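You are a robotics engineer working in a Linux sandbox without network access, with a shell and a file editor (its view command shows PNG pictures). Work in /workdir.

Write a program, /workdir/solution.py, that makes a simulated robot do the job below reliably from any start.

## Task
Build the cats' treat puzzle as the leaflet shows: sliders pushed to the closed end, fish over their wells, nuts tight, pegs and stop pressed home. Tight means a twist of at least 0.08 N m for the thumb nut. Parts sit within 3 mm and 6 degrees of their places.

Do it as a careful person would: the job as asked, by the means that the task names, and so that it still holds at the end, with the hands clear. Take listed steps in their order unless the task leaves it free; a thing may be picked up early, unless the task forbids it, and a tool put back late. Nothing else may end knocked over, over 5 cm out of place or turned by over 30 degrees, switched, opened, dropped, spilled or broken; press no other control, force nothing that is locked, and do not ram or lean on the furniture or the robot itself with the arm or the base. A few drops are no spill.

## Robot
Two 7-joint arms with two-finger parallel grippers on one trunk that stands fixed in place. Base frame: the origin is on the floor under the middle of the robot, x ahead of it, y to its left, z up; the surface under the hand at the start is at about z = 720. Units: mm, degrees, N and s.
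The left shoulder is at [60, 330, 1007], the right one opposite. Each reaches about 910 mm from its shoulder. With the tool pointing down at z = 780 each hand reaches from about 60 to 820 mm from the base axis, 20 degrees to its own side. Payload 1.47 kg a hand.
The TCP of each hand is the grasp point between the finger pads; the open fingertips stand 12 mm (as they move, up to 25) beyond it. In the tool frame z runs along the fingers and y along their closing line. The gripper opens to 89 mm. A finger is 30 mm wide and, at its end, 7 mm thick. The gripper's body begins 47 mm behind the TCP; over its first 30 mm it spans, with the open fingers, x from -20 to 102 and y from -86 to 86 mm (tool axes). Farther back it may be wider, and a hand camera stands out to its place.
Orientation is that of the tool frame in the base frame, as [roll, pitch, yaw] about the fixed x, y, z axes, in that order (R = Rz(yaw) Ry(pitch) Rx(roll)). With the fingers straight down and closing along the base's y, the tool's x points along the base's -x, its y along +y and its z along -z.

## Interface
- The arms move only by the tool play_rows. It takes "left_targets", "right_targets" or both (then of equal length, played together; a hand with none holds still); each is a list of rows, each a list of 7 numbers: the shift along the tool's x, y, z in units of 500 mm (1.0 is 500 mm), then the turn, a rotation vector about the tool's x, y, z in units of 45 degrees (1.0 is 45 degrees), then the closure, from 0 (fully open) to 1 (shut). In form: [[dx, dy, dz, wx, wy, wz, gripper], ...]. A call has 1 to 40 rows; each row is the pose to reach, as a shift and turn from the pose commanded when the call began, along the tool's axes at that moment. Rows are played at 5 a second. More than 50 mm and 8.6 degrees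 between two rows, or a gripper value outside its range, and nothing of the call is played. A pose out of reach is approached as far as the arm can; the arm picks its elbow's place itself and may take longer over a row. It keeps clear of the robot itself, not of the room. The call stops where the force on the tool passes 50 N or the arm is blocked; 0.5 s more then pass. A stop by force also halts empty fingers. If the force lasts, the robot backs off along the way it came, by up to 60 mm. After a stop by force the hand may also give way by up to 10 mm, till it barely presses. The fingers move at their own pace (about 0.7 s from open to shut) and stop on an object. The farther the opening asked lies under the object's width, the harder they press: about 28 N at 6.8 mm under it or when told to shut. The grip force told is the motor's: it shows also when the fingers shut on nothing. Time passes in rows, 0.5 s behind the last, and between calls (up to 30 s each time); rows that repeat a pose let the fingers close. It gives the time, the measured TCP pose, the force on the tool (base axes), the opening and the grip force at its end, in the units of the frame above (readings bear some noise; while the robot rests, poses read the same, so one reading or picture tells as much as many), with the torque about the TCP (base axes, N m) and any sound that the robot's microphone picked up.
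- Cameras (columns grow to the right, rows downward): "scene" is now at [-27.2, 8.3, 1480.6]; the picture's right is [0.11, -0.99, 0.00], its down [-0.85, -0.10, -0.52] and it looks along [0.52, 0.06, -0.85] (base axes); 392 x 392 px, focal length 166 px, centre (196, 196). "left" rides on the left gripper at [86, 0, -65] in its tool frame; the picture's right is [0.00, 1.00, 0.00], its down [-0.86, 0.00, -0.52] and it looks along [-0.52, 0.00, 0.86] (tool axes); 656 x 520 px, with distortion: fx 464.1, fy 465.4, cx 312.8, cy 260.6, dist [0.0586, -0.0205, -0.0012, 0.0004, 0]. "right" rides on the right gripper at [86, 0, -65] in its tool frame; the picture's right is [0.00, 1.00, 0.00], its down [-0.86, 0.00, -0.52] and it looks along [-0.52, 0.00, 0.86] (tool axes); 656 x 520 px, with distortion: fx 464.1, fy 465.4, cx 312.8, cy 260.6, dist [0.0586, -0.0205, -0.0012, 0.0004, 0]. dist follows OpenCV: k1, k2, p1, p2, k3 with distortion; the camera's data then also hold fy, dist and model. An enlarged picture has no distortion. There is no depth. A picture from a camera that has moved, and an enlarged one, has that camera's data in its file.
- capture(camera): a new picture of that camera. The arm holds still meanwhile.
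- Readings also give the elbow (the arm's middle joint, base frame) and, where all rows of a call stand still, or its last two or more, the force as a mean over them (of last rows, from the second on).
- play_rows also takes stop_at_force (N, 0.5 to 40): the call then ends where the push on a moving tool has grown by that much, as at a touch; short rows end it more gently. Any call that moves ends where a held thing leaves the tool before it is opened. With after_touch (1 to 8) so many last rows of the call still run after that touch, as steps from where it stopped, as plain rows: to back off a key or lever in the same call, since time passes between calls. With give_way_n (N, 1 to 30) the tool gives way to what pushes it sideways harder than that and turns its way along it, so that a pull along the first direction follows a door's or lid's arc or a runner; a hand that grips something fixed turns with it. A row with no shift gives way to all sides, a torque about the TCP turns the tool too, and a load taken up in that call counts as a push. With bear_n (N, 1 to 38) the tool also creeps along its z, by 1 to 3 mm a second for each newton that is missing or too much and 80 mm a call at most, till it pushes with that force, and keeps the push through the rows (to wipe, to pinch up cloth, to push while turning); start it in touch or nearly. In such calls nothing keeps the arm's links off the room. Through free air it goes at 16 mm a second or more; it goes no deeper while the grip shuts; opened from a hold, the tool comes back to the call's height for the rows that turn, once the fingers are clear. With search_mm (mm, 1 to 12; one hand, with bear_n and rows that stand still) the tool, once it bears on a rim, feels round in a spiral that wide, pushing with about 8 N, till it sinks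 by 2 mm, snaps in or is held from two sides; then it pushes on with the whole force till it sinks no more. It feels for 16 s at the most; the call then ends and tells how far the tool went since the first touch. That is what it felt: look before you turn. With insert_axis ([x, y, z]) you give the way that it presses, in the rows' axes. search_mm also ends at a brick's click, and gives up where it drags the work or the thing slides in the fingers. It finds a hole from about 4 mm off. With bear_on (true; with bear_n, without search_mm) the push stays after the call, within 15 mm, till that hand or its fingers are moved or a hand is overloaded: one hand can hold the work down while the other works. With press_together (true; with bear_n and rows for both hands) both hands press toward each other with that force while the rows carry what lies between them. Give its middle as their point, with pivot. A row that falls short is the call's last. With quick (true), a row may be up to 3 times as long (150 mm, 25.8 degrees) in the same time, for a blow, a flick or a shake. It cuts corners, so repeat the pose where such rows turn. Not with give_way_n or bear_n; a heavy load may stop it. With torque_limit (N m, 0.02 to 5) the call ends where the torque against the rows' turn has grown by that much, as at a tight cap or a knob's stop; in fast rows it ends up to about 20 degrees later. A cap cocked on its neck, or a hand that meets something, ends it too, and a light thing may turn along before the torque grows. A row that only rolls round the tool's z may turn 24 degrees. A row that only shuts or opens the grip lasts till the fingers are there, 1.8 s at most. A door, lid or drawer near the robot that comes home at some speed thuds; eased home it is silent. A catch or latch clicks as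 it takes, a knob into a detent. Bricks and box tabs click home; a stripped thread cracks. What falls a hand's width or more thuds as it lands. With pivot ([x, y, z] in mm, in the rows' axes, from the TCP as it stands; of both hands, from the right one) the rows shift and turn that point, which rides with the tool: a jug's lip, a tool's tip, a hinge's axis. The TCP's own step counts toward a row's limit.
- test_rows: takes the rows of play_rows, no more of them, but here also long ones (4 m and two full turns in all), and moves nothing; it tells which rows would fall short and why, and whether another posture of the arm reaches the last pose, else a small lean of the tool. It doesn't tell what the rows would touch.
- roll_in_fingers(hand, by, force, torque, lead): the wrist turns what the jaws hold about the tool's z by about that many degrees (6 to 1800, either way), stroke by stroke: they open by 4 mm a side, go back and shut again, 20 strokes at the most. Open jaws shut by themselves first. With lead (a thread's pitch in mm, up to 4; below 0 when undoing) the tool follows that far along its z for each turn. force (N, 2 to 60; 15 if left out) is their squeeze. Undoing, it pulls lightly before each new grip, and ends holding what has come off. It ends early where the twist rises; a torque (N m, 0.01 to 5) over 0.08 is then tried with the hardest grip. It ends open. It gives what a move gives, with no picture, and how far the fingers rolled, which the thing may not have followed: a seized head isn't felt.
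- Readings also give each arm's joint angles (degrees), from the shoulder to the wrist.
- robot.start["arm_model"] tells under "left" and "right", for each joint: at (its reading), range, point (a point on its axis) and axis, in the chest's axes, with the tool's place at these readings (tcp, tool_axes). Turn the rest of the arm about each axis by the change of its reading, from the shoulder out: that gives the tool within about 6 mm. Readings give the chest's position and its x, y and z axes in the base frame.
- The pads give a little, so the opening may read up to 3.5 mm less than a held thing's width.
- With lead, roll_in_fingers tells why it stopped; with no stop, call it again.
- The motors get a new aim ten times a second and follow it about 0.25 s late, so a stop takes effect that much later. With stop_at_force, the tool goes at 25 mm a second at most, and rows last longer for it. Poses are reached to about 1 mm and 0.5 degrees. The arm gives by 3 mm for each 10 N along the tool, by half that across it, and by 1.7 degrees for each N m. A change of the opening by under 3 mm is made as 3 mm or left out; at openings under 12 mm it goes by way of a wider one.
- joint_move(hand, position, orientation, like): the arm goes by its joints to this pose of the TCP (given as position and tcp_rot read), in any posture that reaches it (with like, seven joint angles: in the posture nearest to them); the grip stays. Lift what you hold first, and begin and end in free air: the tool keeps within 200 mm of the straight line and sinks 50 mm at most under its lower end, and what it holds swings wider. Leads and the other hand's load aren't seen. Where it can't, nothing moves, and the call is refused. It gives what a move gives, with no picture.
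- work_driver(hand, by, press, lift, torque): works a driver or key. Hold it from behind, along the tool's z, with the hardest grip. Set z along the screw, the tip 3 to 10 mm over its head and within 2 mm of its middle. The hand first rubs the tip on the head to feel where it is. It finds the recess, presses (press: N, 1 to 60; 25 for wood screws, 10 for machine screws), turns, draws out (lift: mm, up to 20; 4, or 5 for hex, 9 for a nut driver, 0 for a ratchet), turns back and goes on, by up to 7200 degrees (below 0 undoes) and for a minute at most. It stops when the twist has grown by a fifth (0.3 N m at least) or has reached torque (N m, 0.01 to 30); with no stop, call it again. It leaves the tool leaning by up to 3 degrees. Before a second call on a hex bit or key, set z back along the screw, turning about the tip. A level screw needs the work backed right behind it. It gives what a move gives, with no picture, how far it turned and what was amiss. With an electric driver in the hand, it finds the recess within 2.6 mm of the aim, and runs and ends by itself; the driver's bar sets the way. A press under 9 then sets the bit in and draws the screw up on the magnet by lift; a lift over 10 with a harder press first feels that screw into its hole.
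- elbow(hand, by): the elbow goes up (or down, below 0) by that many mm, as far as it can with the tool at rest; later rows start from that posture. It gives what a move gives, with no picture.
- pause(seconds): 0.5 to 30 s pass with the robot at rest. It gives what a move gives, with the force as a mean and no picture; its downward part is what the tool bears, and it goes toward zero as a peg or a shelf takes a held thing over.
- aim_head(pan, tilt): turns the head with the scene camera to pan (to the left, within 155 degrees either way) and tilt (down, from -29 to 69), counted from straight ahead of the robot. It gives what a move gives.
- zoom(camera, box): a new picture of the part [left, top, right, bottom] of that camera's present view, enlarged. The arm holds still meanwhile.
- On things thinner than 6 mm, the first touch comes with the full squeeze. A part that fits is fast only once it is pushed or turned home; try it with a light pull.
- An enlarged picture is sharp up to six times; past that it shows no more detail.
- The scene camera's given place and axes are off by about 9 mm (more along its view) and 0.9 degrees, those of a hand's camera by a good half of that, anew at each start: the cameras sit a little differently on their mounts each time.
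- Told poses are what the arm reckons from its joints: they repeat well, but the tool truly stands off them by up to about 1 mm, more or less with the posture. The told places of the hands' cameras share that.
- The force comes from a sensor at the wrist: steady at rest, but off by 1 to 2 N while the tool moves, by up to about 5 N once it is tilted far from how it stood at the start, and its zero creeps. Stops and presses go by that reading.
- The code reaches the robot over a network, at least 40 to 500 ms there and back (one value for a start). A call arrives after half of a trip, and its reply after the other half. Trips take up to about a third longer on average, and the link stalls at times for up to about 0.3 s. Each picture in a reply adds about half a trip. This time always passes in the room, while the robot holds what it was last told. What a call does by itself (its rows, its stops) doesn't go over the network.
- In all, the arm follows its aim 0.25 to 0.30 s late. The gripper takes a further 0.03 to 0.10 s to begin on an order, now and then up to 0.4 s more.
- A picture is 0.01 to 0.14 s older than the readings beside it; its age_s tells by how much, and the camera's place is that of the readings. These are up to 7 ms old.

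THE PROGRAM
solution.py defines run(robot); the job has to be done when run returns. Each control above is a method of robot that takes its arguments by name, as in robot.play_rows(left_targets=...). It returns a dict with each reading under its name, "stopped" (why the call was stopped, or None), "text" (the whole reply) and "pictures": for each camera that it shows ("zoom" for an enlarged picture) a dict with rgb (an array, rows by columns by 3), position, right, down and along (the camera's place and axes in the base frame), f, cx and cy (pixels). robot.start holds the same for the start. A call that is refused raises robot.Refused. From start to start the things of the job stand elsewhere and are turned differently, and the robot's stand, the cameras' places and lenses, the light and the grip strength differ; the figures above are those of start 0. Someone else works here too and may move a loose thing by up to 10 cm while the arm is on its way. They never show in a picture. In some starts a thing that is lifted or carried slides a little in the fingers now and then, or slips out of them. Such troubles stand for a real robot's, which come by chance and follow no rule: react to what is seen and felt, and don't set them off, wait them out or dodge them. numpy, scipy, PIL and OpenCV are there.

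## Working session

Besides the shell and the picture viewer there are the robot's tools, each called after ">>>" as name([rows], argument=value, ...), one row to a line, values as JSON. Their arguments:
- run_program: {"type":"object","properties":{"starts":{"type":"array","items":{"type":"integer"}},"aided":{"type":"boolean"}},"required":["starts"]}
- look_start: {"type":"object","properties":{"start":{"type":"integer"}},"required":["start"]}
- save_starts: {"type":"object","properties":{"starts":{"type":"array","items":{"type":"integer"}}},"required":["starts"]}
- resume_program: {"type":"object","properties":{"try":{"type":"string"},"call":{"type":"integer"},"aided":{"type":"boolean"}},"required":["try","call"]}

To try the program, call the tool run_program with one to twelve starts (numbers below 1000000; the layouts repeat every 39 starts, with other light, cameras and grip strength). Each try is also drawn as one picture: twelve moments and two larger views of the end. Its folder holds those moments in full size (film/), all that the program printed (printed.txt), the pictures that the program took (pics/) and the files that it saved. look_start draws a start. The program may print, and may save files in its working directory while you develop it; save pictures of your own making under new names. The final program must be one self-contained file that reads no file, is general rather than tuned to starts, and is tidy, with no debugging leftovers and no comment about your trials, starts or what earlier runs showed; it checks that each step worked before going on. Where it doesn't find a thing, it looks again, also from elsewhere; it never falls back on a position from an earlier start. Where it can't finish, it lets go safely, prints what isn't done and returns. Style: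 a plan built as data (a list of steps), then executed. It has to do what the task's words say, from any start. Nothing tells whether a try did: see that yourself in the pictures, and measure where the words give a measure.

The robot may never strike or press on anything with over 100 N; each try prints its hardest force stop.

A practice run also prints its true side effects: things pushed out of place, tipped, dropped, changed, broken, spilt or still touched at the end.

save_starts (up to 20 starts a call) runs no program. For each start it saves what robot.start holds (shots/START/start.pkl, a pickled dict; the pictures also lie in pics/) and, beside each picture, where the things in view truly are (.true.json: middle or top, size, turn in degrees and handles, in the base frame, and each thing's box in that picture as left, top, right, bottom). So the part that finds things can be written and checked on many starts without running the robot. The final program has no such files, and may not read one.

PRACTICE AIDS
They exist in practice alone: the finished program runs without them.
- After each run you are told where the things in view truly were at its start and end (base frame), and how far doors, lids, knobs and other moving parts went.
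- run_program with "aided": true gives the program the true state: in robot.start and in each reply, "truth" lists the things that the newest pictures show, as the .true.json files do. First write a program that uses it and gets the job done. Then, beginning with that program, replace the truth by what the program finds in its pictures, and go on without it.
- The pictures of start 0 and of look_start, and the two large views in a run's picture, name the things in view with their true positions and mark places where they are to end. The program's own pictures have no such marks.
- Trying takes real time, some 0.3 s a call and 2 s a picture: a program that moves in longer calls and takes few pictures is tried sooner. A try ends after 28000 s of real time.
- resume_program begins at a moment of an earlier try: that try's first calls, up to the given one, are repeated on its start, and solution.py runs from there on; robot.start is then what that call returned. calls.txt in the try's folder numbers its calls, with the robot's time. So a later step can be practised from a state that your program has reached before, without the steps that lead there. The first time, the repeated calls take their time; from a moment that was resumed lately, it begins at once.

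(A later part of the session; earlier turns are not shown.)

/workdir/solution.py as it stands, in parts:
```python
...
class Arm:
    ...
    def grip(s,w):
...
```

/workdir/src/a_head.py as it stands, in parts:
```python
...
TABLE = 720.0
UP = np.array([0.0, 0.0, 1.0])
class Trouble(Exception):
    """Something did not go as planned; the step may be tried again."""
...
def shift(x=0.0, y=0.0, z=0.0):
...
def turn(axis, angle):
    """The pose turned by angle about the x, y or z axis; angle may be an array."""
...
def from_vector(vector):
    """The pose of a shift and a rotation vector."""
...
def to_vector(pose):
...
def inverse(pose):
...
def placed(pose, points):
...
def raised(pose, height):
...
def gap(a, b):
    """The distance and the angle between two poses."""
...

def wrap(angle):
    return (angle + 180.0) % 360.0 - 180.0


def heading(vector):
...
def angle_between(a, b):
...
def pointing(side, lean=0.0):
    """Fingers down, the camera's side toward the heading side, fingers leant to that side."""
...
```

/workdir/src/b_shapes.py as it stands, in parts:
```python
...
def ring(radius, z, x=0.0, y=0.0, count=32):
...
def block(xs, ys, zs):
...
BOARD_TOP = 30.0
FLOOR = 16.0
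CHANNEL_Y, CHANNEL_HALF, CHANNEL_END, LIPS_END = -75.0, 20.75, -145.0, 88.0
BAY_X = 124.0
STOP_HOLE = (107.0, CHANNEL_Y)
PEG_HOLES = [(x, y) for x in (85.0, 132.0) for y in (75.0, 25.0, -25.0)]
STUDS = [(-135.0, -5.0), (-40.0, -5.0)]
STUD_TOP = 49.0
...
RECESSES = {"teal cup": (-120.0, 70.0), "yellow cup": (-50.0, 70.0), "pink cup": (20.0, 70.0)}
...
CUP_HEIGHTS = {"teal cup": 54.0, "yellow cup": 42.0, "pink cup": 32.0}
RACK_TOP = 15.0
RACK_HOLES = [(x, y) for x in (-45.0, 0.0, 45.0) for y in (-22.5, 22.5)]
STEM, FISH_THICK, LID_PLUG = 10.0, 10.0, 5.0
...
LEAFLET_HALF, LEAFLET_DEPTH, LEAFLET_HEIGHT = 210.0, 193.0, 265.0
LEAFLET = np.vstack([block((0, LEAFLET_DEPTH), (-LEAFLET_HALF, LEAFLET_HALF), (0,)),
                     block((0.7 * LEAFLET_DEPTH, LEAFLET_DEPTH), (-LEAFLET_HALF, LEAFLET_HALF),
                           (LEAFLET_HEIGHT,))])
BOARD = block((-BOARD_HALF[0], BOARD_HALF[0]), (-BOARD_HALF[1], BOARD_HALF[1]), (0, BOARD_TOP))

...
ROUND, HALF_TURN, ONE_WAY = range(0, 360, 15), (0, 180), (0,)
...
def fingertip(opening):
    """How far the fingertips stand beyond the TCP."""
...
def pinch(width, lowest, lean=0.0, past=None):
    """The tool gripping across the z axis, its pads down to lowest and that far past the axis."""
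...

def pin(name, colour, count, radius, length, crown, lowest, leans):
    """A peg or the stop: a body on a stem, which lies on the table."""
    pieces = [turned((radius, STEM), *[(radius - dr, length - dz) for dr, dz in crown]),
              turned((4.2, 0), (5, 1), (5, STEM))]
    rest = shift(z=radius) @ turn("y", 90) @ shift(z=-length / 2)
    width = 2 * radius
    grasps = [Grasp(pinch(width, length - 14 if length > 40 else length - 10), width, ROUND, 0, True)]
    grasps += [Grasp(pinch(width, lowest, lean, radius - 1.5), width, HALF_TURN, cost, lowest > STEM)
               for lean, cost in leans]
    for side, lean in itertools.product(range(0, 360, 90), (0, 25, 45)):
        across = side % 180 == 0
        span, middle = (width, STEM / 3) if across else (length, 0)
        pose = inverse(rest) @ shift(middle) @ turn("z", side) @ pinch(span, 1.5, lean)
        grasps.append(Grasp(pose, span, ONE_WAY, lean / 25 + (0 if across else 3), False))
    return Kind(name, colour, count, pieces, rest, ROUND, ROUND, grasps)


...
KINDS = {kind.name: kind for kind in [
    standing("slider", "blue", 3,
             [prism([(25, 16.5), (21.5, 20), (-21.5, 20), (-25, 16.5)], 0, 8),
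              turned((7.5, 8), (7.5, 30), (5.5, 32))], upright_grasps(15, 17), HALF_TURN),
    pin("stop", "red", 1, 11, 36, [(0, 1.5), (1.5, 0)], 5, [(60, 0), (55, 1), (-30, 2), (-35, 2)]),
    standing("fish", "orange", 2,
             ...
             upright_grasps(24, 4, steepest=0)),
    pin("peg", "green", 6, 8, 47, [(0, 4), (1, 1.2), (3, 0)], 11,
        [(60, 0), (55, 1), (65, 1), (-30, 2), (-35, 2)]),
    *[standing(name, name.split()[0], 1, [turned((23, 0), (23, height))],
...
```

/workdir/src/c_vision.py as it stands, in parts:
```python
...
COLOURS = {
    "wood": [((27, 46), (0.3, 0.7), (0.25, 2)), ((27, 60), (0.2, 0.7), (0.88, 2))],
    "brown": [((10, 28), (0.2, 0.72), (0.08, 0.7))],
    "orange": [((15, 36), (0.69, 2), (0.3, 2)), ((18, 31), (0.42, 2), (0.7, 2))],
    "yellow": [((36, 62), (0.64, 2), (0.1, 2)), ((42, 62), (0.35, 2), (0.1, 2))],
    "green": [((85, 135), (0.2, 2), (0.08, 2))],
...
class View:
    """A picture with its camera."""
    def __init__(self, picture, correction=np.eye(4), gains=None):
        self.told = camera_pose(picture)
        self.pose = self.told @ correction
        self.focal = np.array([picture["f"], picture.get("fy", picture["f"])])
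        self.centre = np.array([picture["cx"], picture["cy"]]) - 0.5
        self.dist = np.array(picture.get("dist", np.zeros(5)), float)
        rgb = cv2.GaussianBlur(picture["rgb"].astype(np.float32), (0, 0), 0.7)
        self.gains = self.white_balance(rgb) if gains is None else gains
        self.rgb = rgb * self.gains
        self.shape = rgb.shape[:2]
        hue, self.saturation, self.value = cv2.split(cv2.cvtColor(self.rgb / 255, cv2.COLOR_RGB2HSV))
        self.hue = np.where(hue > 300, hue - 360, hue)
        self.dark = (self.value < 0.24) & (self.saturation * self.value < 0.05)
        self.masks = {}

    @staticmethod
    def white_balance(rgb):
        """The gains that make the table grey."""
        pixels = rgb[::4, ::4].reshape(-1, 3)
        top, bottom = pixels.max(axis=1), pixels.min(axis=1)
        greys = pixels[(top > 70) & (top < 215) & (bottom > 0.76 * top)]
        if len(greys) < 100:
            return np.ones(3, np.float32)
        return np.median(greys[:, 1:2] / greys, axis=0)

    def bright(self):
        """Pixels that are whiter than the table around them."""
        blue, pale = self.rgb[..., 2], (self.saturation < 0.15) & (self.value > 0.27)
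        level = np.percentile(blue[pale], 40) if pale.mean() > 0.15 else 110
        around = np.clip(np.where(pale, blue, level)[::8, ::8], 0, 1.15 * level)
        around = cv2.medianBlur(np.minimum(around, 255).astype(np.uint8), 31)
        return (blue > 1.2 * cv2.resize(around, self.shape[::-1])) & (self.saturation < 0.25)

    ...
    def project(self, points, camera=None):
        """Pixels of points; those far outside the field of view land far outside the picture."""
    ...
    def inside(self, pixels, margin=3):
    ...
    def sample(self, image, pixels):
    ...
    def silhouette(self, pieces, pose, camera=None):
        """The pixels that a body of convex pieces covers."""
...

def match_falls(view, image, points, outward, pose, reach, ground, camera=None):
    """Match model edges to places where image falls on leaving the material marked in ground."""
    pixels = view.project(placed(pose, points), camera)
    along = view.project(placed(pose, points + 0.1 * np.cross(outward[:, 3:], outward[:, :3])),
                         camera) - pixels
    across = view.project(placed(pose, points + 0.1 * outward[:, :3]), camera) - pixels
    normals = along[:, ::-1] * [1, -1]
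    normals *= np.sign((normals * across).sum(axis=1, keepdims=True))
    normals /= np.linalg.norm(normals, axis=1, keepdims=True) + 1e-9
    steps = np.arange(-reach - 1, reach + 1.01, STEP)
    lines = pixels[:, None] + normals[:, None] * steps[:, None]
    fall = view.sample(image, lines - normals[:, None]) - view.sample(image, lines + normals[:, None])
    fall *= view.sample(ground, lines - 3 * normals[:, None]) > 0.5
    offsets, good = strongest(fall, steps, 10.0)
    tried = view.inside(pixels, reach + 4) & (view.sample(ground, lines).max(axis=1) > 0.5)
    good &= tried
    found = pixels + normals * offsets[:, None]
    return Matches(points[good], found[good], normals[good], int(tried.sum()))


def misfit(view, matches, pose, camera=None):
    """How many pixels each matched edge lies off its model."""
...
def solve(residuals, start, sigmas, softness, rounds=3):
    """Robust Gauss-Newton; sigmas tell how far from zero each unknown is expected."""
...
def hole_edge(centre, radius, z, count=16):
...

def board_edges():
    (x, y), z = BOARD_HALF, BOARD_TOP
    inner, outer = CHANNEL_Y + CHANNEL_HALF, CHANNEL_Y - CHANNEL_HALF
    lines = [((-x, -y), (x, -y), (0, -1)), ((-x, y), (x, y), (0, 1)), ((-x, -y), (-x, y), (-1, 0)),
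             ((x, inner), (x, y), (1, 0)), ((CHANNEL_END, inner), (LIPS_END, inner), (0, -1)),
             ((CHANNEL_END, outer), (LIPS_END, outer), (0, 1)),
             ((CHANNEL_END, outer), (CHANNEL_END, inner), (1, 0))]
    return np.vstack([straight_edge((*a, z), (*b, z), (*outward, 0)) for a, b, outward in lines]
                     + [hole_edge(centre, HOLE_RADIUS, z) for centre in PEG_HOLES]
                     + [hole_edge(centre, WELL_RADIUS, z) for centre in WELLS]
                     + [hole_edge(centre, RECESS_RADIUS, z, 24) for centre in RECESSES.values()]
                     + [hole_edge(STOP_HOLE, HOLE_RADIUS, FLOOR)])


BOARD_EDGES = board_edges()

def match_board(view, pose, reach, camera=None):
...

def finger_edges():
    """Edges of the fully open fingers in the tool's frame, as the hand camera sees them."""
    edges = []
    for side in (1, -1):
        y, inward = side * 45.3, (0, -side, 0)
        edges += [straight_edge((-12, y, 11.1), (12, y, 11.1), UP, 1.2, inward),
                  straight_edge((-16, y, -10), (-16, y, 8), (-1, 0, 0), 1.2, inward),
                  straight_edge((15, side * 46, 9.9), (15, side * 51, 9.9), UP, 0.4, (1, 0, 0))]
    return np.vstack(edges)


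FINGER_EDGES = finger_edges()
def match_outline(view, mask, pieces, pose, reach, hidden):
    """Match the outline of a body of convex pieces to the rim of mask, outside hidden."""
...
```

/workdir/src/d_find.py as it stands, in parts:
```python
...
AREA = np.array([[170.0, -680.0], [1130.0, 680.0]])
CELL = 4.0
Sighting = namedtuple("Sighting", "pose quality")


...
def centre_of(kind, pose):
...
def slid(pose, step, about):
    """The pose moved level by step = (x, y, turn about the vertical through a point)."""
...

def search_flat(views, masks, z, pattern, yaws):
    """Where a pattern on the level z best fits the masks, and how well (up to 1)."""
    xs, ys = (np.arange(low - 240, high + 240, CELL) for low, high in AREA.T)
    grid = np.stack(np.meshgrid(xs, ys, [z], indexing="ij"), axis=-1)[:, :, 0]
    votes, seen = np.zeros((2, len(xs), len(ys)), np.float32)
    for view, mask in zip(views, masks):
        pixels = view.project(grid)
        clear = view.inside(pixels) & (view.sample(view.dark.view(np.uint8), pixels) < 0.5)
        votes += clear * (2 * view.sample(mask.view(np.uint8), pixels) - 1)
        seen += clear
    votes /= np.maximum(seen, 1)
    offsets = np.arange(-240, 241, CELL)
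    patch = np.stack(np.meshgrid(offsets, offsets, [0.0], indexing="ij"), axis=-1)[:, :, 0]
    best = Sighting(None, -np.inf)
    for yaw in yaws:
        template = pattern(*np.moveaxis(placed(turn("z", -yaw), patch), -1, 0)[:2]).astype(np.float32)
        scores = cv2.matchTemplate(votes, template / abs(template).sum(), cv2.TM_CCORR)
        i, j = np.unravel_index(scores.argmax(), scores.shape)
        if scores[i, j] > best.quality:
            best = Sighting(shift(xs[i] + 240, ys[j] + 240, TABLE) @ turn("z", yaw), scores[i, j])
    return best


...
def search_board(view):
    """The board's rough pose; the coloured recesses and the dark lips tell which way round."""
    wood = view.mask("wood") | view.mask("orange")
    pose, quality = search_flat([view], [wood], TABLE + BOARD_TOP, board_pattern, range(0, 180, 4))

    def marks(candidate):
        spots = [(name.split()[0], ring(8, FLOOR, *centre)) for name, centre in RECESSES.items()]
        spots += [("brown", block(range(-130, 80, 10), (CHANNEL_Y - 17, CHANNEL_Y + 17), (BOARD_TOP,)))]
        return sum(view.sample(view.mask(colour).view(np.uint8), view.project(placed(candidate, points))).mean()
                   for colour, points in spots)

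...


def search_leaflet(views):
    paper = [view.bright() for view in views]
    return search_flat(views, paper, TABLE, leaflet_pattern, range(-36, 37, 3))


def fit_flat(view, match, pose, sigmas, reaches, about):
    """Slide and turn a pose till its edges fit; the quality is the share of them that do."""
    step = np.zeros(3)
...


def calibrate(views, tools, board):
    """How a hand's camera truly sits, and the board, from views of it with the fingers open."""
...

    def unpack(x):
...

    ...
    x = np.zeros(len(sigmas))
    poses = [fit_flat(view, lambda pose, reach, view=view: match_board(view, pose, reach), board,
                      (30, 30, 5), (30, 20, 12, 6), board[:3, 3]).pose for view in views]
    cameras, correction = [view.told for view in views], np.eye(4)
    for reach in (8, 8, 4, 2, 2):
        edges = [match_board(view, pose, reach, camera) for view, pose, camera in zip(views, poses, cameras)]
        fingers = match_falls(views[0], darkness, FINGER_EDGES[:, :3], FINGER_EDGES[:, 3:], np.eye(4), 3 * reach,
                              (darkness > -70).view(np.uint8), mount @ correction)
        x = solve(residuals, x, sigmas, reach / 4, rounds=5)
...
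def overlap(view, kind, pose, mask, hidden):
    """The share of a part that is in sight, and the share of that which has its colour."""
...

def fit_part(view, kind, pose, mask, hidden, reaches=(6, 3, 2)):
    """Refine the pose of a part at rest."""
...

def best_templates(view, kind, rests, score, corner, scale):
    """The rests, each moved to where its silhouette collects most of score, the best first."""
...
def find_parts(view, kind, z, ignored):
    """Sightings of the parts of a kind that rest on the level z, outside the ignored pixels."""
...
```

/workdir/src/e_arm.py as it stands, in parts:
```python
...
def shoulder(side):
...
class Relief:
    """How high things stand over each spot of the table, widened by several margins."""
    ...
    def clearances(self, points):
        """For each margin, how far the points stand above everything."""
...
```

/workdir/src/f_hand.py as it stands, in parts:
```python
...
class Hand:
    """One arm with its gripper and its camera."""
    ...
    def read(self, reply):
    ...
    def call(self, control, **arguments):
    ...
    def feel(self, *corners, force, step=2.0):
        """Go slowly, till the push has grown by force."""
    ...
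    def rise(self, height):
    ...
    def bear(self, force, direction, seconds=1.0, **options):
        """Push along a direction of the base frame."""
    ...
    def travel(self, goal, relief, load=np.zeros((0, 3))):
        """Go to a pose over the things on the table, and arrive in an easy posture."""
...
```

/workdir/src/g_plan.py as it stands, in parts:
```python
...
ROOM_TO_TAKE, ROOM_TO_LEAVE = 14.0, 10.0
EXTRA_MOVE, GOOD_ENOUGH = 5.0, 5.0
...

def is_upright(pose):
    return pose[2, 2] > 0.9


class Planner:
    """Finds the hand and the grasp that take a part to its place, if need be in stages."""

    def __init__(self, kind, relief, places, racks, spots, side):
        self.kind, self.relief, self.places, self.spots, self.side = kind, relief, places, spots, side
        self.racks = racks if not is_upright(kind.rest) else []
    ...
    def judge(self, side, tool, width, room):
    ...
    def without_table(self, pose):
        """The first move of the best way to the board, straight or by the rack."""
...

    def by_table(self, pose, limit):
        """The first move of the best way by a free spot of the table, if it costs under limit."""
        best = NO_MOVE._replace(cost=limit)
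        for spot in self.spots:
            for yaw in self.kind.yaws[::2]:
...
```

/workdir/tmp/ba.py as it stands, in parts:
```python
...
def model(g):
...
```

```bash
cd /workdir && export OPENBLAS_NUM_THREADS=1 && python - <<'E'
s=open('src/b_shapes.py').read()
s=s.replace("[(0, 1.5), (1.5, 0)], 5, [(60, 0)","[(0, 1.5), (1.5, 0)], [(60, 0)").replace("[(0, 4), (1, 1.2), (3, 0)], 11,\n        [(60","[(0, 4), (1, 1.2), (3, 0)],\n        [(60")
s=s.replace("crown, lowest, leans):","crown, leans):").replace("pinch(width, lowest, lean, radius - 1.5), width, HALF_TURN, cost, lowest > STEM)","pinch(width, STEM + 1, lean, radius - 1.5), width, HALF_TURN, cost, True)")
a=s.index('LEAFLET = np.vstack'); b=s.index('BOARD = block')
s=s[:a]+'''LEAFLET_RIDGE = 135.0
LEAFLET_STEPS = [block((x, LEAFLET_DEPTH), (-LEAFLET_HALF, LEAFLET_HALF),
                       (min(1, (x + 9) / LEAFLET_RIDGE) * LEAFLET_HEIGHT,)) for x in range(0, 135, 9)]
LEAFLET = np.vstack([block((-6, LEAFLET_DEPTH), (-LEAFLET_HALF - 8, LEAFLET_HALF + 8), (0,)), LEAFLET_STEPS[-1]])
'''+s[b:]
open('src/b_shapes.py','w').write(s)

s=open('src/d_find.py').read()
a=s.index('def search_flat'); b=s.index('    offsets = np.arange(-240')
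s=s[:a]+'''def from_above(views, masks, z):
    """For each cell of GRID on the level z: 1 where the masks show, -1 where not, 0 if unseen."""
    votes, seen = np.zeros((2,) + GRID.shape[:2], np.float32)
    for view, mask in zip(views, masks):
        pixels = view.project(GRID + z * UP)
        clear = view.inside(pixels) & (view.sample(view.dark.view(np.uint8), pixels) < 0.5)
        votes += clear * (2 * view.sample(mask.view(np.uint8), pixels) - 1)
        seen += clear
    return votes / np.maximum(seen, 1)


def search_flat(votes, pattern, yaws):
    """Where a pattern best fits a map from above, and how well (up to 1)."""
'''+s[b:]
s=s.replace('''    offsets = np.arange(-240, 241, CELL)
    patch = np.stack(np.meshgrid(offsets, offsets, [0.0], indexing="ij"), axis=-1)[:, :, 0]
''','''    patch = grid((-BORDER, -BORDER), (BORDER + 1, BORDER + 1))
''').replace("shift(xs[i] + 240, ys[j] + 240, TABLE)","shift(*GRID[i, j, :2] + BORDER, TABLE)")
s=s.replace('''CELL = 4.0
Sighting = namedtuple("Sighting", "pose quality")
''','''CELL, BORDER = 4.0, 240.0
Sighting = namedtuple("Sighting", "pose quality")


def grid(low, high):
    xs, ys = (np.arange(a, b, CELL) for a, b in zip(low, high))
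    return np.stack(np.meshgrid(xs, ys, [0.0], indexing="ij"), axis=-1)[:, :, 0]


GRID = grid(AREA[0] - BORDER, AREA[1] + BORDER)
''')
s=s.replace("search_flat([view], [wood], TABLE + BOARD_TOP, board_pattern,","search_flat(from_above([view], [wood], TABLE + BOARD_TOP), board_pattern,")
s=s.replace("search_flat(views, paper, TABLE, leaflet_pattern","search_flat(from_above(views, paper, TABLE), leaflet_pattern")
a=s.index('def fit_flat'); b=s.index('def calibrate')
s=s[:a]+'''def fit(view, match, pose_at, sigmas, reaches):
    """Adjust the unknowns of pose_at till the edges fit; the quality is the share of them that do."""
    x = np.zeros(len(sigmas))
    for reach in reaches:
        matches = match(pose_at(x), reach)
        x = solve(lambda at: misfit(view, matches, pose_at(at)), x, sigmas, reach / 3)
    return Sighting(pose_at(x), (abs(misfit(view, matches, pose_at(x))) < 1.5).sum() / (matches.tried + 8))


def fit_edges(view, model, pose, hidden, about, sigmas, reaches):
    """Refine the pose of the board or the rack, most exactly near the point about."""
    return fit(view, lambda at, reach: match_edges(view, model, at, reach, hidden),
               lambda x: slid(pose, x, about), sigmas, reaches)


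'''+s[b:]
s=s.replace('''[fit_flat(view, lambda pose, reach, view=view: match_board(view, pose, reach), board,
                      (30, 30, 5), (30, 20, 12, 6), board[:3, 3]).pose for view in views]''','''[fit_edges(view, BOARD_EDGES, board, view.dark, board[:3, 3], (30, 30, 5), (30, 20, 12, 6)).pose
             for view in views]''')
s=s.replace("[match_board(view, pose, reach, camera) for view","[match_edges(view, BOARD_EDGES, pose, reach, view.dark, camera)\n                 for view")
s=s.replace("FINGER_EDGES[:, :3], FINGER_EDGES[:, 3:], np.eye(4), 3 * reach,\n                              (darkness > -70).view(np.uint8), mount","FINGER_EDGES, np.eye(4), 3 * reach, darkness > -70, mount")
a=s.index('def fit_part'); b=s.index('def best_templates')
s=s[:a]+'''def fit_outline(view, kind, pose_at, sigmas, reaches, mask, hidden):
    return fit(view, lambda at, reach: match_outline(view, mask, kind.pieces, at, reach, hidden),
               pose_at, sigmas, reaches)


def fit_part(view, kind, pose, mask, hidden, reaches=(6, 3, 2)):
    """Refine the pose of a part at rest."""
    turns = len(kind.yaws) > 1 and is_upright(pose) == is_upright(kind.rest)
    start, about = pose, centre_of(kind, pose)
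    pose, quality = fit_outline(view, kind, lambda x: slid(start, x, about), (10, 10, 10 if turns else 0.01),
                                reaches, mask, hidden)
    shown, coloured = overlap(view, kind, pose, mask, hidden)
    return Sighting(pose, quality * coloured ** 2 * min(1.0, shown / 0.7) ** 2)


def on_the_table(view, kind, pose):
    """Whether the table shows around a part, and not the floor."""
    centre = centre_of(kind, pose)
    radius = np.linalg.norm(placed(pose, np.vstack(kind.pieces)) - centre, axis=1).max()
    pixels = view.project(ring(radius + 12, TABLE, *centre[:2]))
    pixels = pixels[view.inside(pixels) & (view.sample(view.value, pixels) > 0.24)]
    return len(pixels) > 0 and (view.sample(view.saturation, pixels) < 0.1).mean() > 0.3


'''+s[b:]
open('src/d_find.py','w').write(s)

s=open('src/c_vision.py').read()
s=s.replace('''def match_falls(view, image, points, outward, pose, reach, ground, camera=None):
    """Match model edges to places where image falls on leaving the material marked in ground."""
''','''def match_falls(view, image, edges, pose, reach, ground, camera=None):
    """Match model edges to places where image falls on leaving the material marked in ground."""
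    points, outward, ground = edges[:, :3], edges[:, 3:], ground.view(np.uint8)
''')
a=s.index('BOARD_EDGES = board_edges()'); b=s.index('def finger_edges')
s=s[:a]+'''EdgeModel = namedtuple("EdgeModel", "colour edges")
BOARD_EDGES = EdgeModel("wood", board_edges())
RACK_EDGES = EdgeModel("brown", np.vstack([hole_edge(centre, 5.8, RACK_TOP, 32) for centre in RACK_HOLES]))


def match_edges(view, model, pose, reach, hidden, camera=None):
    pixels = view.project(placed(pose, model.edges[:, :3]), camera)
    shown = view.sample(hidden.view(np.uint8), pixels) < 0.5
    return match_falls(view, view.rgb[..., 0], model.edges[shown], pose, reach, view.mask(model.colour), camera)


'''+s[b:]
s=s.replace('''def board_edges():''','''def widened(mask, pixels):
    return cv2.dilate(mask.view(np.uint8), np.ones((2 * pixels + 1,) * 2)).view(bool)


def board_edges():''')
s=s.replace('''self.dark = (self.value < 0.24) & (self.saturation * self.value < 0.05)''','''dark = (self.value < 0.24) & (self.saturation * self.value < 0.05)
        self.dark = self.joined_to_the_foot(dark)''')
s=s.replace('''    def bright(self):''','''    @staticmethod
    def joined_to_the_foot(mask):
        """The blobs that reach the picture's lower edge, as the fingers do."""
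        _, labels = cv2.connectedComponents(cv2.morphologyEx(mask.view(np.uint8), cv2.MORPH_OPEN, np.ones((5, 5))))
        return np.isin(labels, labels[-1][labels[-1] > 0])

    def bright(self):''')
s=s.replace('''"yellow": [((36, 62), (0.64, 2), (0.1, 2)), ((42, 62), (0.35, 2), (0.1, 2))],''','''"yellow": [((36, 62), (0.62, 2), (0.1, 2)), ((39, 62), (0.35, 2), (0.1, 0.88))],''')
s=s.replace('''    "wood": [''','''    "grey": [((-61, 301), (-1, 0.08), (0.24, 2))],
    "wood": [''')
s=s.replace("self.dark","self.fingers")
open('src/c_vision.py','w').write(s)
s=open('src/d_find.py').read().replace("view.dark","view.fingers"); open('src/d_find.py','w').write(s)
s=open('src/g_plan.py').read()
s=s.replace('''def is_upright(pose):
    return pose[2, 2] > 0.9


''',''); open('src/g_plan.py','w').write(s)
s=open('src/a_head.py').read()
s=s.replace('''def wrap(angle):''','''def is_upright(pose):
    return pose[2, 2] > 0.9


def wrap(angle):'''); open('src/a_head.py','w').write(s)
E
cat > src/h_scene.py <<'E'
# ---------------------------------------------------------------- what is where

class Part:
    """A loose part; quality tells how well it was seen."""

    def __init__(self, kind, pose, quality=1.0):
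        self.kind, self.pose, self.quality = kind, pose, quality

    def centre(self):
        return centre_of(self.kind, self.pose)


class Scene:
    """The things on the table, as last seen."""

    def __init__(self):
        self.board = self.leaflet = self.bare = None
        self.loose = []
        self.built = []

    def parts(self, kind):
        return [part for part in self.loose if part.kind.name == kind.name]

    def missing(self, kind):
        return kind.count - len(self.parts(kind)) - sum(built.name == kind.name for built, _ in self.built)

    def built_pieces(self):
        return [placed(place, piece) for kind, place in self.built for piece in kind.pieces]

    def relief(self, without=None):
        bodies = [placed(part.pose, piece) for part in self.loose if part is not without for piece in part.kind.pieces]
        if self.board is not None:
            studs = [ring(4, STUD_TOP, *stud) for stud in STUDS]
            bodies += [placed(self.board, piece) for piece in [BOARD, *studs, *self.built_pieces()]]
        if self.leaflet is not None:
            bodies += [placed(self.leaflet, piece) for piece in LEAFLET_STEPS]
        return Relief(bodies)

    def covered(self, view):
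        """The pixels in which the fingers or the parts that are built in hide the board."""
        return widened(view.fingers | view.silhouette(self.built_pieces(), self.board), 4)

    def update(self, view, kinds):
        """Note the loose parts that a picture shows, and forget those that it shows to be gone."""
        ignored = view.silhouette([BOARD, *self.built_pieces()], self.board) | view.silhouette([LEAFLET], self.leaflet)
        nearness = np.clip(300 / (view.pose[2, 3] - TABLE), 0.8, 1.2)
        for kind in kinds:
            for part in self.parts(kind):
                shown, coloured = overlap(view, kind, part.pose, view.mask(kind.colour), view.fingers | ignored)
                if shown > 0.7 and coloured < 0.3:
                    self.loose.remove(part)
            for pose, quality in find_parts(view, kind, TABLE, ignored):
                if on_the_table(view, kind, pose):
                    self.note(Part(kind, pose, quality * nearness))

    def note(self, seen):
        """Keep the better of two sightings of one part."""
        same = [part for part in self.parts(seen.kind) if np.linalg.norm(part.centre() - seen.centre()) < 15]
        if all(part.quality < seen.quality and is_upright(part.pose) == is_upright(seen.pose) for part in same):
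            self.loose = [part for part in self.loose if part not in same] + [seen]

    def rack(self):
        return max(self.parts(KINDS["rack"]), key=lambda part: part.quality, default=None)

    def rack_places(self):
        """The poses of a pin in the rack's two middle holes."""
        rack = self.rack()
        return [rack.pose @ shift(x, y, RACK_TOP - STEM) for x, y in RACK_HOLES if x == 0] if rack else []

    def free_spots(self, relief, near):
        """Spots of bare table with room around them, the nearest first."""
        bare = cv2.erode(self.bare.view(np.uint8), np.ones((25, 25))).view(bool)
        spots = GRID[::8, ::8][bare[::8, ::8]] + TABLE * UP
        chosen = []
        for spot in sorted(spots, key=lambda spot: np.linalg.norm(spot[:2] - near[:2])):
            room = np.vstack([ring(radius, 1.0, count=12) for radius in (0, 22, 40)]) + spot
            if all(np.linalg.norm(spot - other) > 70 for other in chosen) and relief.clearances(room)[-1] > 0:
                chosen.append(spot)
                if len(chosen) == 8:
                    break
        return chosen


E
cat > src/i_job.py <<'E'
# ---------------------------------------------------------------- the job

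CAMERA_SPOT, CAMERA_AXIS = np.array([86.0, 0.0, -65.0]), np.array([-0.518, 0.0, 0.855])
# How to look: from which side (0 is from the shoulder), with which lean, from how far.
BOARD_LOOKS = [(140, 10, 360), (60, 20, 330), (-30, 35, 380)]
TABLE_LOOK, CLOSER_LOOK = (0, 28, 430), (0, 25, 320)
# Where each hand looks for parts, with y toward its own side.
SURVEY_SPOTS = [(690, 380), (400, 400)]
FURTHER_SPOTS = [(380, 130), (560, 250), (800, 150), (850, 450), (550, 520), (300, 300), (650, 0)]
OVER_THE_PART, OVER_THE_PLACE = 45.0, 8.0


class Job:
    """The robot at the table, with the skills that the plan's steps call for."""

    def __init__(self, robot):
        self.robot, self.scene = robot, Scene()
        self.hands = {side: Hand(robot, side) for side in SIDES}
        self.hand = None
        self.held = self.hold = self.taken_at = self.width = None

    # ------------------------------------------------------------ looking

    def use(self, side):
        """Work with this hand; the other one waits at its side."""
        if self.hand is not self.hands[side]:
            self.park(next(hand for hand in self.hands.values() if hand.side != side))
            self.hand = self.hands[side]
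        return self.hand

    def park(self, hand):
        sign = SIDES[hand.side]
        hand.travel(shift(280, 560 * sign, 1010) @ pointing(45 * sign, 10), self.scene.relief())

    def look_at(self, target, around, lean, distance):
        """A picture of a spot, from as near to the wanted viewpoint as the arm gets."""
        hand, relief = self.hand, self.scene.relief()
        outward = heading(target - shoulder(hand.side))
        for share, change in itertools.product((1, 0.5, 0), (0, -10, 10, -20, 20)):
            tool = pointing(outward - share * around * SIDES[hand.side], lean + change)
            tool[:3, 3] = target - tool[:3, :3] @ (CAMERA_SPOT + distance * CAMERA_AXIS)
            if relief.judge(hand.side, tool, (FULL_OPENING,))[1] < 5:
                if not self.held:
                    hand.asked = FULL_OPENING
                hand.travel(tool, relief, self.load())
                return hand.look()
        raise Trouble(f"the {hand.side} hand cannot look at {target.round()}")

    def look_at_spot(self, x, y):
        return self.look_at(np.array([x, y * SIDES[self.hand.side], TABLE]), *TABLE_LOOK)

    def spot_board(self):
        """Find the board roughly with the head's camera."""
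        found = search_board(View(self.robot.start["pictures"]["scene"]))
        for pan, tilt in [(0, 55), (15, 45), (-15, 65)]:
            if found.quality > 0.55:
                break
            for hand in self.hands.values():
                self.park(hand)
            self.robot.aim_head(pan=pan, tilt=tilt)
            found = search_board(View(self.robot.capture(camera="scene")["pictures"]["scene"]))
        if found.quality < 0.45:
            raise Trouble("the board was not found")
        self.scene.board = found.pose

    def calibrate_camera(self):
        """Calibrate the working hand's camera on the board; gives the pictures taken."""
        hand, scene = self.hand, self.scene
        for offset in (0, -25, 25):
            views, tools = [], []
            for around, lean, distance in BOARD_LOOKS:
                views.append(self.look_at(placed(scene.board, BOARD_TOP * UP), around + offset, lean, distance))
                tools.append(hand.pose)
            scene.board = search_board(views[-1]).pose
            correction, board = calibrate(views, tools, scene.board)
            if board.quality > 0.85:
                hand.correction, scene.board = correction, board.pose
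                for view in views:
                    view.pose = view.told @ correction
                return views
        raise Trouble(f"the {hand.side} camera could not be calibrated")

    def survey(self):
        """Find the board, the leaflet and the parts."""
        scene, views = self.scene, []
        self.spot_board()
        for side, hand in self.hands.items():
            hand.gains = View(self.robot.start["pictures"][side]).gains
            self.use(side)
            views += self.calibrate_camera()
            views += [self.look_at_spot(*spot) for spot in SURVEY_SPOTS]
        leaflet = search_leaflet(views)
        for spot in [(720, 100), (650, -100)]:
            if leaflet.quality < 0.5:
                views.append(self.look_at_spot(*spot))
                leaflet = search_leaflet(views)
        scene.leaflet = leaflet.pose
        scene.bare = from_above(views, [view.mask("grey") for view in views], TABLE) > 0
        for view in views:
            scene.update(view, KINDS.values())
        self.search(lambda: any(scene.missing(kind) > 0 for kind in KINDS.values()))

    def search(self, lacking):
        """Look over the table from further viewpoints for as long as something is lacking."""
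        for side in sorted(SIDES, key=lambda side: side != self.hand.side):
            for spot in FURTHER_SPOTS + SURVEY_SPOTS:
                if not lacking():
                    return
                self.use(side)
                try:
                    self.scene.update(self.look_at_spot(*spot), KINDS.values())
                except Trouble:
                    continue

    def find_board_again(self):
        """The board is not where it was."""
        scene = self.scene
        for look in [TABLE_LOOK, (40, 20, 430), (-40, 20, 430)]:
            view = self.look_at(placed(scene.board, BOARD_TOP * UP), *look)
            rough = search_board(view).pose
            rough = min([rough, rough @ turn("z", 180.0)], key=lambda pose: gap(pose, scene.board)[1])
            hidden = widened(view.fingers | view.silhouette(scene.built_pieces(), rough), 6)
            found = fit_edges(view, BOARD_EDGES, rough, hidden, rough[:3, 3], (30, 30, 5), (20, 12, 6, 3, 2))
            if found.quality > 0.6:
                scene.board = found.pose
                return
        raise Trouble("the board was lost")

    def follow_board(self, view, about):
        """Refine the board's pose near a point; tells whether it is still about where it was."""
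        hidden = self.scene.covered(view)
        if self.held:
            hidden |= widened(view.silhouette(self.held.pieces, self.held_pose()), 8)
        found = fit_edges(view, BOARD_EDGES, self.scene.board, hidden, about, (3, 3, 0.3), (20, 10, 5, 3, 2))
        if found.quality > 0.4:
            self.scene.board = found.pose
        return found.quality > 0.4

    # ------------------------------------------------------------ taking and carrying

    def held_pose(self):
        return self.hand.pose @ inverse(self.hold)

    def load(self):
        return placed(inverse(self.hold), np.vstack(self.held.pieces)) if self.held else np.zeros((0, 3))

    def choose(self, kind, places):
        """The easiest part of a kind, and its next move toward the board."""
        scene = self.scene
        self.search(lambda: not scene.parts(kind))
        goals = [scene.board @ place for place in places]
        options = []
        for part in sorted(scene.parts(kind), key=lambda part: (not is_upright(part.pose), part.quality < 0.5,
                                                                 gap(part.pose, goals[0])[0])):
            planner = Planner(kind, scene.relief(part), goals, scene.rack_places(), self.hand.side)
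            options.append((planner.without_table(part.pose), part, planner))
            if options[-1][0].cost < GOOD_ENOUGH:
                break
        if not options:
            raise Trouble(f"no {kind.name} was found")
        move, chosen, _ = min(options, key=lambda option: option[0].cost)
        for _, part, planner in options:
            if move.cost > EXTRA_MOVE + 2 * GOOD_ENOUGH:
                handy = np.array([480, (part.pose[1, 3] + goals[0][1, 3]) / 2])
                staged = planner.by_table(part.pose, scene.free_spots(planner.relief, handy), move.cost)
                move, chosen = (staged, part) if staged.side else (move, chosen)
        if not move.side:
            raise Trouble(f"no {kind.name} is in reach")
        return chosen, move

    def take(self, part, move):
        """Look at a part from close by and grip it."""
        hand, kind, scene = self.use(move.side), part.kind, self.scene
        hand.asked = move.width + ROOM_TO_TAKE
        hand.travel(raised(part.pose @ move.hold, OVER_THE_PART), scene.relief())
        view = hand.look()
        scene.loose.remove(part)
        mask, upended = view.mask(kind.colour), is_upright(part.pose) != is_upright(kind.rest)
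        sightings = ([fit_part(view, kind, part.pose, mask, view.fingers, (12, 6, 3, 2))] if upended else
                     find_parts(view, kind, part.pose[2, 3] - kind.rest[2, 3], view.silhouette([LEAFLET], scene.leaflet)))
        poses = [seen.pose @ turn("z", angle) for seen in sightings if seen.quality > 0.3 for angle in kind.symmetry]
        pose = min(poses, key=lambda pose: sum(gap(pose, part.pose)), default=None)
        if pose is None or max(gap(pose, part.pose)) > 12:
            scene.update(view, [kind])
            if scene.missing(kind) > 0:
                scene.update(self.look_at(part.centre(), *TABLE_LOOK), KINDS.values())
            raise Trouble(f"the {kind.name} is not where it was")
        part.pose, tool = pose, pose @ move.hold
        scene.loose.append(part)
        hand.move(raised(tool, 30))
        if hand.feel(tool, force=10, step=5) and hand.pose[2, 3] > tool[2, 3] + 2:
            raise Trouble(f"the fingers met something on their way to the {kind.name}")
        hand.grip(move.width - 10)
        if not -5 < hand.opening - move.width < 4:
            raise Trouble(f"the {kind.name} was not gripped")
        scene.loose.remove(part)
        self.held, self.width, self.taken_at = kind, move.width, hand.pose
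        self.hold = inverse(pose) @ hand.pose

    def follow_held(self, view):
        """Measure how the part sits in the fingers."""
        kind, tool, hold = self.held, self.hand.pose, self.hold
        mask, hidden = view.mask(kind.colour), widened(view.fingers, 2)
        lay, pinched = self.taken_at @ inverse(hold), shift(z=fingertip(self.width) - 8)
        carried = tool @ inverse(self.taken_at)
        firm = fit_outline(view, kind, lambda x: carried @ slid(lay, x, self.taken_at[:3, 3]),
                           (1, 1, 2), (8, 4, 2), mask, hidden)
        slipped = fit_outline(view, kind, lambda x: tool @ pinched @ from_vector(x) @ inverse(hold @ pinched),
                              (3, 0.3, 3, 0.3, 6, 2), (30, 20, 10, 5, 3, 2), mask, hidden)
        best = firm if firm.quality > 0.85 * slipped.quality and gap(firm.pose, self.held_pose())[0] < 2 else slipped
        if best.quality < 0.3:
            raise Trouble(f"the {kind.name} is not seen in the fingers")
        self.hold = inverse(best.pose) @ tool

    def hover(self, goal):
        """Carry the part to just over a pose; gives a picture taken there."""
        relief = self.scene.relief()
        height = OVER_THE_PLACE - relief.clearances(placed(goal, np.vstack(self.held.pieces)))[1]
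        self.hand.travel(raised(goal @ self.hold, height), relief, self.load())
        if self.hand.opening < self.width - 6:
            raise Trouble(f"the {self.held.name} was dropped")
        view = self.hand.look()
        self.follow_held(view)
        return view

    def lower(self, goal, allowed, force=4.0):
        """Lower the part by feel to a pose, or to within allowed of it; on a rim, feel for the hole."""
        hand, tool = self.hand, goal @ self.hold
        hand.move(raised(tool, hand.pose[2, 3] - tool[2, 3]))
        hand.feel(raised(tool, -3), force=force)
        if self.held_pose()[2, 3] > goal[2, 3] + allowed:
            hand.bear(10, -UP, search_mm=5)
        if self.held_pose()[2, 3] > goal[2, 3] + allowed:
            raise Trouble(f"the {self.held.name} does not go in")

    def let_go(self):
        self.hand.grip(self.width + ROOM_TO_LEAVE)
        self.held = None
        self.hand.rise(OVER_THE_PART)

    def set_aside(self, move):
        """Put the part on the table or into the rack, to take it anew."""
        kind, goal = self.held, move.goal
        view = self.hover(goal)
        if move.target == "rack":
            rack = self.scene.rack()
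            hidden = widened(view.fingers | view.silhouette(kind.pieces, self.held_pose()), 6)
            found = fit_edges(view, RACK_EDGES, rack.pose, hidden, goal[:3, 3], (4, 4, 1.5), (20, 10, 5, 3, 2))
            if found.quality < 0.35:
                raise Trouble("the rack is not where it was")
            goal, rack.pose = found.pose @ inverse(rack.pose) @ goal, found.pose
        self.lower(goal, 4)
        self.scene.loose.append(Part(kind, goal))
        self.let_go()

    def bring(self, step):
        """Bring a part over its place on the board; gives its poses on the way in."""
        for _ in range(4):
            part, move = self.choose(step.kind, step.places)
            self.take(part, move)
            if move.target == "board":
                spin = inverse(self.scene.board @ step.places[0]) @ move.goal
                while not self.follow_board(self.hover(self.scene.board @ step.places[0] @ spin), move.goal[:3, 3]):
                    self.find_board_again()
                return [self.scene.board @ place @ spin for place in step.places]
            self.set_aside(move)
        raise Trouble(f"no grasp of the {step.kind.name} suits its place")

    def check(self, step, lacking=0.0):
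        """See that the part sits in its place, or at most lacking above it."""
        scene, kind, place = self.scene, step.kind, step.places[-1]
        view = self.hand.look()
        others = widened(view.fingers | view.silhouette(
            [placed(at, piece) for built, at in scene.built if built.name == kind.name for piece in built.pieces],
            scene.board), 3)
        scene.built.append((kind, place))
        self.follow_board(view, placed(scene.board @ place, np.zeros(3)))
        goal = raised(scene.board @ place, lacking)
        seen = fit_part(view, kind, goal, view.mask(kind.colour), others, (12, 6, 3, 2))
        distance, angle = gap(seen.pose, goal)
        print("   check", round(seen.quality, 2), to_vector(inverse(goal) @ seen.pose).round(1))

    # ------------------------------------------------------------ the skills

    def set_in(self, step):
        """A fish on its stud, a cup in its recess or a lid on its cup."""
        self.lower(self.bring(step)[0], 2.5)
        self.let_go()
        self.check(step)

    def slide_in(self, step):
        bay, end = self.bring(step)
        self.lower(bay, 2.5)
        hand, along = self.hand, -self.scene.board[:3, 0]
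        lift = self.held_pose()[2, 3] - end[2, 3] + 0.3
        tool = raised(end @ self.hold, lift)
        hand.feel(shift(*-8 * along) @ tool, force=8, step=5)
        hand.feel(shift(*4 * along) @ tool, force=4, step=1.5)
        print("   short", to_vector(inverse(end) @ self.held_pose()).round(1))
        self.let_go()
        self.check(step)

    def screw_on(self, step):
        goal = self.bring(step)[0]
        self.lower(goal, 12)
        for _ in range(4):
            reply = self.hand.call("roll_in_fingers", hand=self.hand.side, by=1800, force=15, torque=0.12, lead=1.0)
            print("   roll", reply["text"][:400], self.held_pose()[2, 3] - goal[2, 3])
            if reply["stopped"]:
                break
        self.let_go()
        self.check(step)

    def plug_in(self, step):
        goal = self.bring(step)[0]
        self.lower(goal, 8)
        self.hand.feel(raised(goal @ self.hold, -10), force=20)
        lacking = max(0, self.held_pose()[2, 3] - goal[2, 3])
        self.let_go()
        self.check(step, lacking)

    def press_home(self, step):
        scene, relief = self.scene, self.scene.relief()
        top = step.places[-1] @ shift(z=np.vstack(step.kind.pieces)[:, 2].max() + fingertip(0))
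        options = [(relief.judge(side, raised(scene.board @ top @ pointing(spin), 2), (0,))[1] + (side != self.hand.side)
                    + gap(scene.board @ top @ pointing(spin), self.hands[side].pose)[1] / 90, side, spin)
                   for side, spin in itertools.product(SIDES, ROUND)]
        _, side, spin = min(options)
        hand = self.use(side)
        hand.asked = 0
        hand.travel(raised(scene.board @ top @ pointing(spin), 25), relief)
        self.follow_board(hand.look(), placed(scene.board @ top, np.zeros(3)))
        tool = scene.board @ top @ pointing(spin)
        hand.move(raised(tool, 12))
        hand.feel(raised(tool, -3), force=4)
        print("   first touch", hand.pose[2, 3] - tool[2, 3])
        hand.feel(raised(tool, -16), force=38, step=1.5)
        print("   pressed", hand.pose[2, 3] - tool[2, 3])
        hand.rise(8)
        hand.feel(raised(tool, -3), force=4)
        print("   last touch", hand.pose[2, 3] - tool[2, 3])
        hand.rise(30)

    def recover(self):
        """Free the hand after trouble."""
        hand = self.hand
        if self.held and hand.opening > self.width - 6:
            hand.grip(self.width + ROOM_TO_LEAVE)
        elif hand.asked < hand.opening - 3:
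            hand.grip(hand.opening + ROOM_TO_LEAVE)
        self.held = None
        hand.rise(40)


# ---------------------------------------------------------------- the plan

# places: the poses that the part takes in turn, in the board's frame.
Step = namedtuple("Step", "words skill kind places")
ATTEMPTS = 3


def make_plan(board):
    """The leaflet's steps; the pegs go in from the far side, so that none stands in the way."""
    slider, stop, fish, nut, peg, lid = (KINDS[name] for name in ("slider", "stop", "fish", "nut", "peg", "lid"))
    bay, stop_place = shift(BAY_X, CHANNEL_Y, FLOOR), [shift(*STOP_HOLE, FLOOR - STEM)]
    holes = sorted(PEG_HOLES, key=lambda hole: -np.linalg.norm(placed(board, (*hole, 0)) - shoulder("right")))
    peg_places = [[shift(*hole, BOARD_TOP - STEM)] for hole in holes]
    return [
        *[Step(f"slider {i + 1} to the closed end", Job.slide_in, slider,
               [bay, shift(CHANNEL_END + 25 + 50 * i, CHANNEL_Y, FLOOR)]) for i in range(3)],
        Step("stop into its hole", Job.plug_in, stop, stop_place),
        Step("stop pressed home", Job.press_home, stop, stop_place),
        *[Step(f"fish {i + 1} on its stud", Job.set_in, fish, [shift(*stud, BOARD_TOP)]) for i, stud in enumerate(STUDS)],
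        *[Step(f"nut {i + 1} tight", Job.screw_on, nut, [shift(*stud, BOARD_TOP + FISH_THICK)])
          for i, stud in enumerate(STUDS)],
        *[Step(f"peg {i + 1} into its hole", Job.plug_in, peg, places) for i, places in enumerate(peg_places)],
        *[Step(f"peg {i + 1} pressed home", Job.press_home, peg, places) for i, places in enumerate(peg_places)],
        *[Step(f"{name} into its recess", Job.set_in, KINDS[name], [shift(*centre, FLOOR)])
          for name, centre in RECESSES.items()],
        *[Step(f"lid on the {name}", Job.set_in, lid, [shift(*centre, FLOOR + CUP_HEIGHTS[name] - LID_PLUG)])
          for name, centre in RECESSES.items()],
    ]


def attempt(job, step):
    """Do a step, trying again after trouble; tells whether it worked."""
    for _ in range(ATTEMPTS):
        try:
            step.skill(job, step)
            return True
        except Trouble as trouble:
            print(f"{step.words}: {trouble}")
            job.recover()
    return False


def run(robot):
    job = Job(robot)
    job.survey()
    for step in make_plan(job.scene.board):
        attempt(job, step)
    job.park(job.hand)
E
python - <<'E'
s=open('src/g_plan.py').read()
s=s.replace('''racks, spots, side):
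        self.kind, self.relief, self.places, self.spots, self.side = kind, relief, places, spots, side''','''racks, side):
        self.kind, self.relief, self.places, self.side = kind, relief, places, side''').replace("def by_table(self, pose, limit)","def by_table(self, pose, spots, limit)").replace("in self.spots:","in spots:")
open('src/g_plan.py','w').write(s)
E
cat > dev/hooks.py <<'E'


# ======================= development hooks
import time, pickle, sys, traceback, builtins
np.set_printoptions(suppress=True, linewidth=200, precision=1)
_LOG = open('log.txt', 'w'); _PICS = []; _T0 = time.time(); _ST = dict(t=0, n=0, pic=0)
def log(*a):
    builtins.print(*a, file=_LOG); _LOG.flush()
def print(*a):
    log('>>', *a)
    if not str(a[0]).startswith('  '): builtins.print(*a)
class _Proxy:
    def __init__(s, r): s._r = r; s.start = r.start; s.Refused = r.Refused
    def __getattr__(s, k):
        f = getattr(s._r, k)
        def g(**a):
            _ST['n'] += 1
            try: r = f(**a)
            except s.Refused as e:
                log(f"   #{_ST['n']} {k} REFUSED {e}"); raise
            side = a.get('hand') or a.get('camera') or ('left' if 'left_targets' in a else 'right')
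            opts = {o: np.round(v, 2).tolist() for o, v in a.items() if o not in ('left_targets', 'right_targets', 'hand', 'camera', 'position', 'orientation', 'like')}
            rows = a.get(side + '_targets', [])
            if 'time' in r and side + '_position' in r:
                _ST['t'] = r['time']
                extra = {x: r[x] for x in r if x not in s.start and x != 'truth' and 'allow a turn' not in x and 'mean force' not in x}
                log(f"   #{_ST['n']} t{r['time']:.0f} {k[:4]} {side[0]} n{len(rows)} {opts or ''} p{r[side+'_position']} f{r[side+'_wrist_force']} w{r[side+'_gripper_width']} q{np.round(r[side+'_joint angles']).astype(int).tolist()} {r['stopped'] or ''} {extra or ''}")
            elif k == 'test_rows':
                if any('short' in x for x in r): log(f"   #{_ST['n']} test", r['text'][:300])
            elif k == 'capture':
                _ST['last'] = r['pictures'][a['camera']]; log(f"   #{_ST['n']} capture {side}")
            return r
        return g
def _wrap(cls, name, after):
    f = getattr(cls, name)
    def g(self, *a, **k):
        r = f(self, *a, **k); after(self, r, *a); return r
    setattr(cls, name, g)
def _looked(h, v):
    j = _ST['job']; v.n = _ST['n']
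    pickle.dump(dict(pic=_ST['last'], cor=h.correction, gains=h.gains, tool=h.pose, opening=h.opening, side=h.side, held=j.held and j.held.name, hold=j.hold, taken=j.taken_at, width=j.width,
        board=j.scene.board, leaflet=j.scene.leaflet, built=[(k.name, p) for k, p in j.scene.built], loose=[(p.kind.name, p.pose, p.quality) for p in j.scene.loose], caller=[f.name for f in traceback.extract_stack()[-6:-2]]), open(f"v{_ST['n']:04d}.pkl", 'wb'))
_wrap(Hand, 'look', _looked)
_wrap(Job, 'choose', lambda j, r, *a: log(' choose', r[0].kind.name, r[0].centre(), 'q%.2f' % r[0].quality, r[1].side, r[1].target, 'cost %.1f' % r[1].cost, 'lean %.0f' % angle_between(r[1].hold[:3, 2], -UP), 'goal', r[1].goal[:3, 3]))
_wrap(Job, 'survey', lambda j, r: log(' survey', j.scene.board[:3, 3], heading(j.scene.board[:, 0]), 'leaflet', j.scene.leaflet[:3, 3], [to_vector(h.correction) for h in j.hands.values()], {k.name: j.scene.missing(k) for k in KINDS.values() if j.scene.missing(k)}))
_fo, _fe = fit_outline, fit_edges
def fit_outline(view, kind, pose_at, sigmas, *a):
    r = _fo(view, kind, pose_at, sigmas, *a)
    if sys._getframe(1).f_code.co_name == 'follow_held': log('  held', len(sigmas), 'q%.2f' % r.quality, to_vector(inverse(pose_at(np.zeros(len(sigmas)))) @ r.pose))
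    return r
def fit_edges(view, model, pose, hidden, about, *a):
    r = _fe(view, model, pose, hidden, about, *a)
    log('  edges', model.colour, 'q%.2f' % r.quality, placed(r.pose @ inverse(pose), about) - about, 'yaw %.2f' % wrap(heading(r.pose[:, 0]) - heading(pose[:, 0])))
    return r
_attempt = attempt
def attempt(job, step):
    log(f"== {step.words} t={_ST['t']:.0f} real={time.time()-_T0:.0f}")
    return _attempt(job, step)
_init = Job.__init__
def _job_init(self, robot):
    _ST['job'] = self; _init(self, robot)
Job.__init__ = _job_init
_make_plan, _run = make_plan, run
def make_plan(board):
    return [s for s in _make_plan(board) if ONLY(s.words, board)]
def run(robot):
    try: _run(_Proxy(robot))
    except Exception:
        log(traceback.format_exc()); builtins.print(traceback.format_exc()[-700:])
    builtins.print(f"sim {_ST['t']:.0f} real {time.time()-_T0:.0f}")
E
cat > dev/build.py <<'E'
import glob,sys
src=''.join(open(f).read() for f in sorted(glob.glob('/workdir/src/*.py')))
if len(sys.argv)>1:
    src+=open('/workdir/dev/hooks.py').read()+'ONLY = lambda w, b: '+sys.argv[1]+'\n'
    if len(sys.argv)>2: src+=open(sys.argv[2]).read()
open('/workdir/solution.py','w').write(src); compile(src,'s','exec'); print(len(src.splitlines()),'lines')
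E
python dev/build.py "any(k in w for k in (('slider 1','slider 2','stop') if abs(b[0,3]-602)<8 else ('fish 1','nut 1','teal') if abs(b[0,3]-570)<8 else ('peg 1','peg 2')))"; python -m pyflakes solution.py 2>&1 | head
```

```text
1590 lines
python3.13: No module named pyflakes
```

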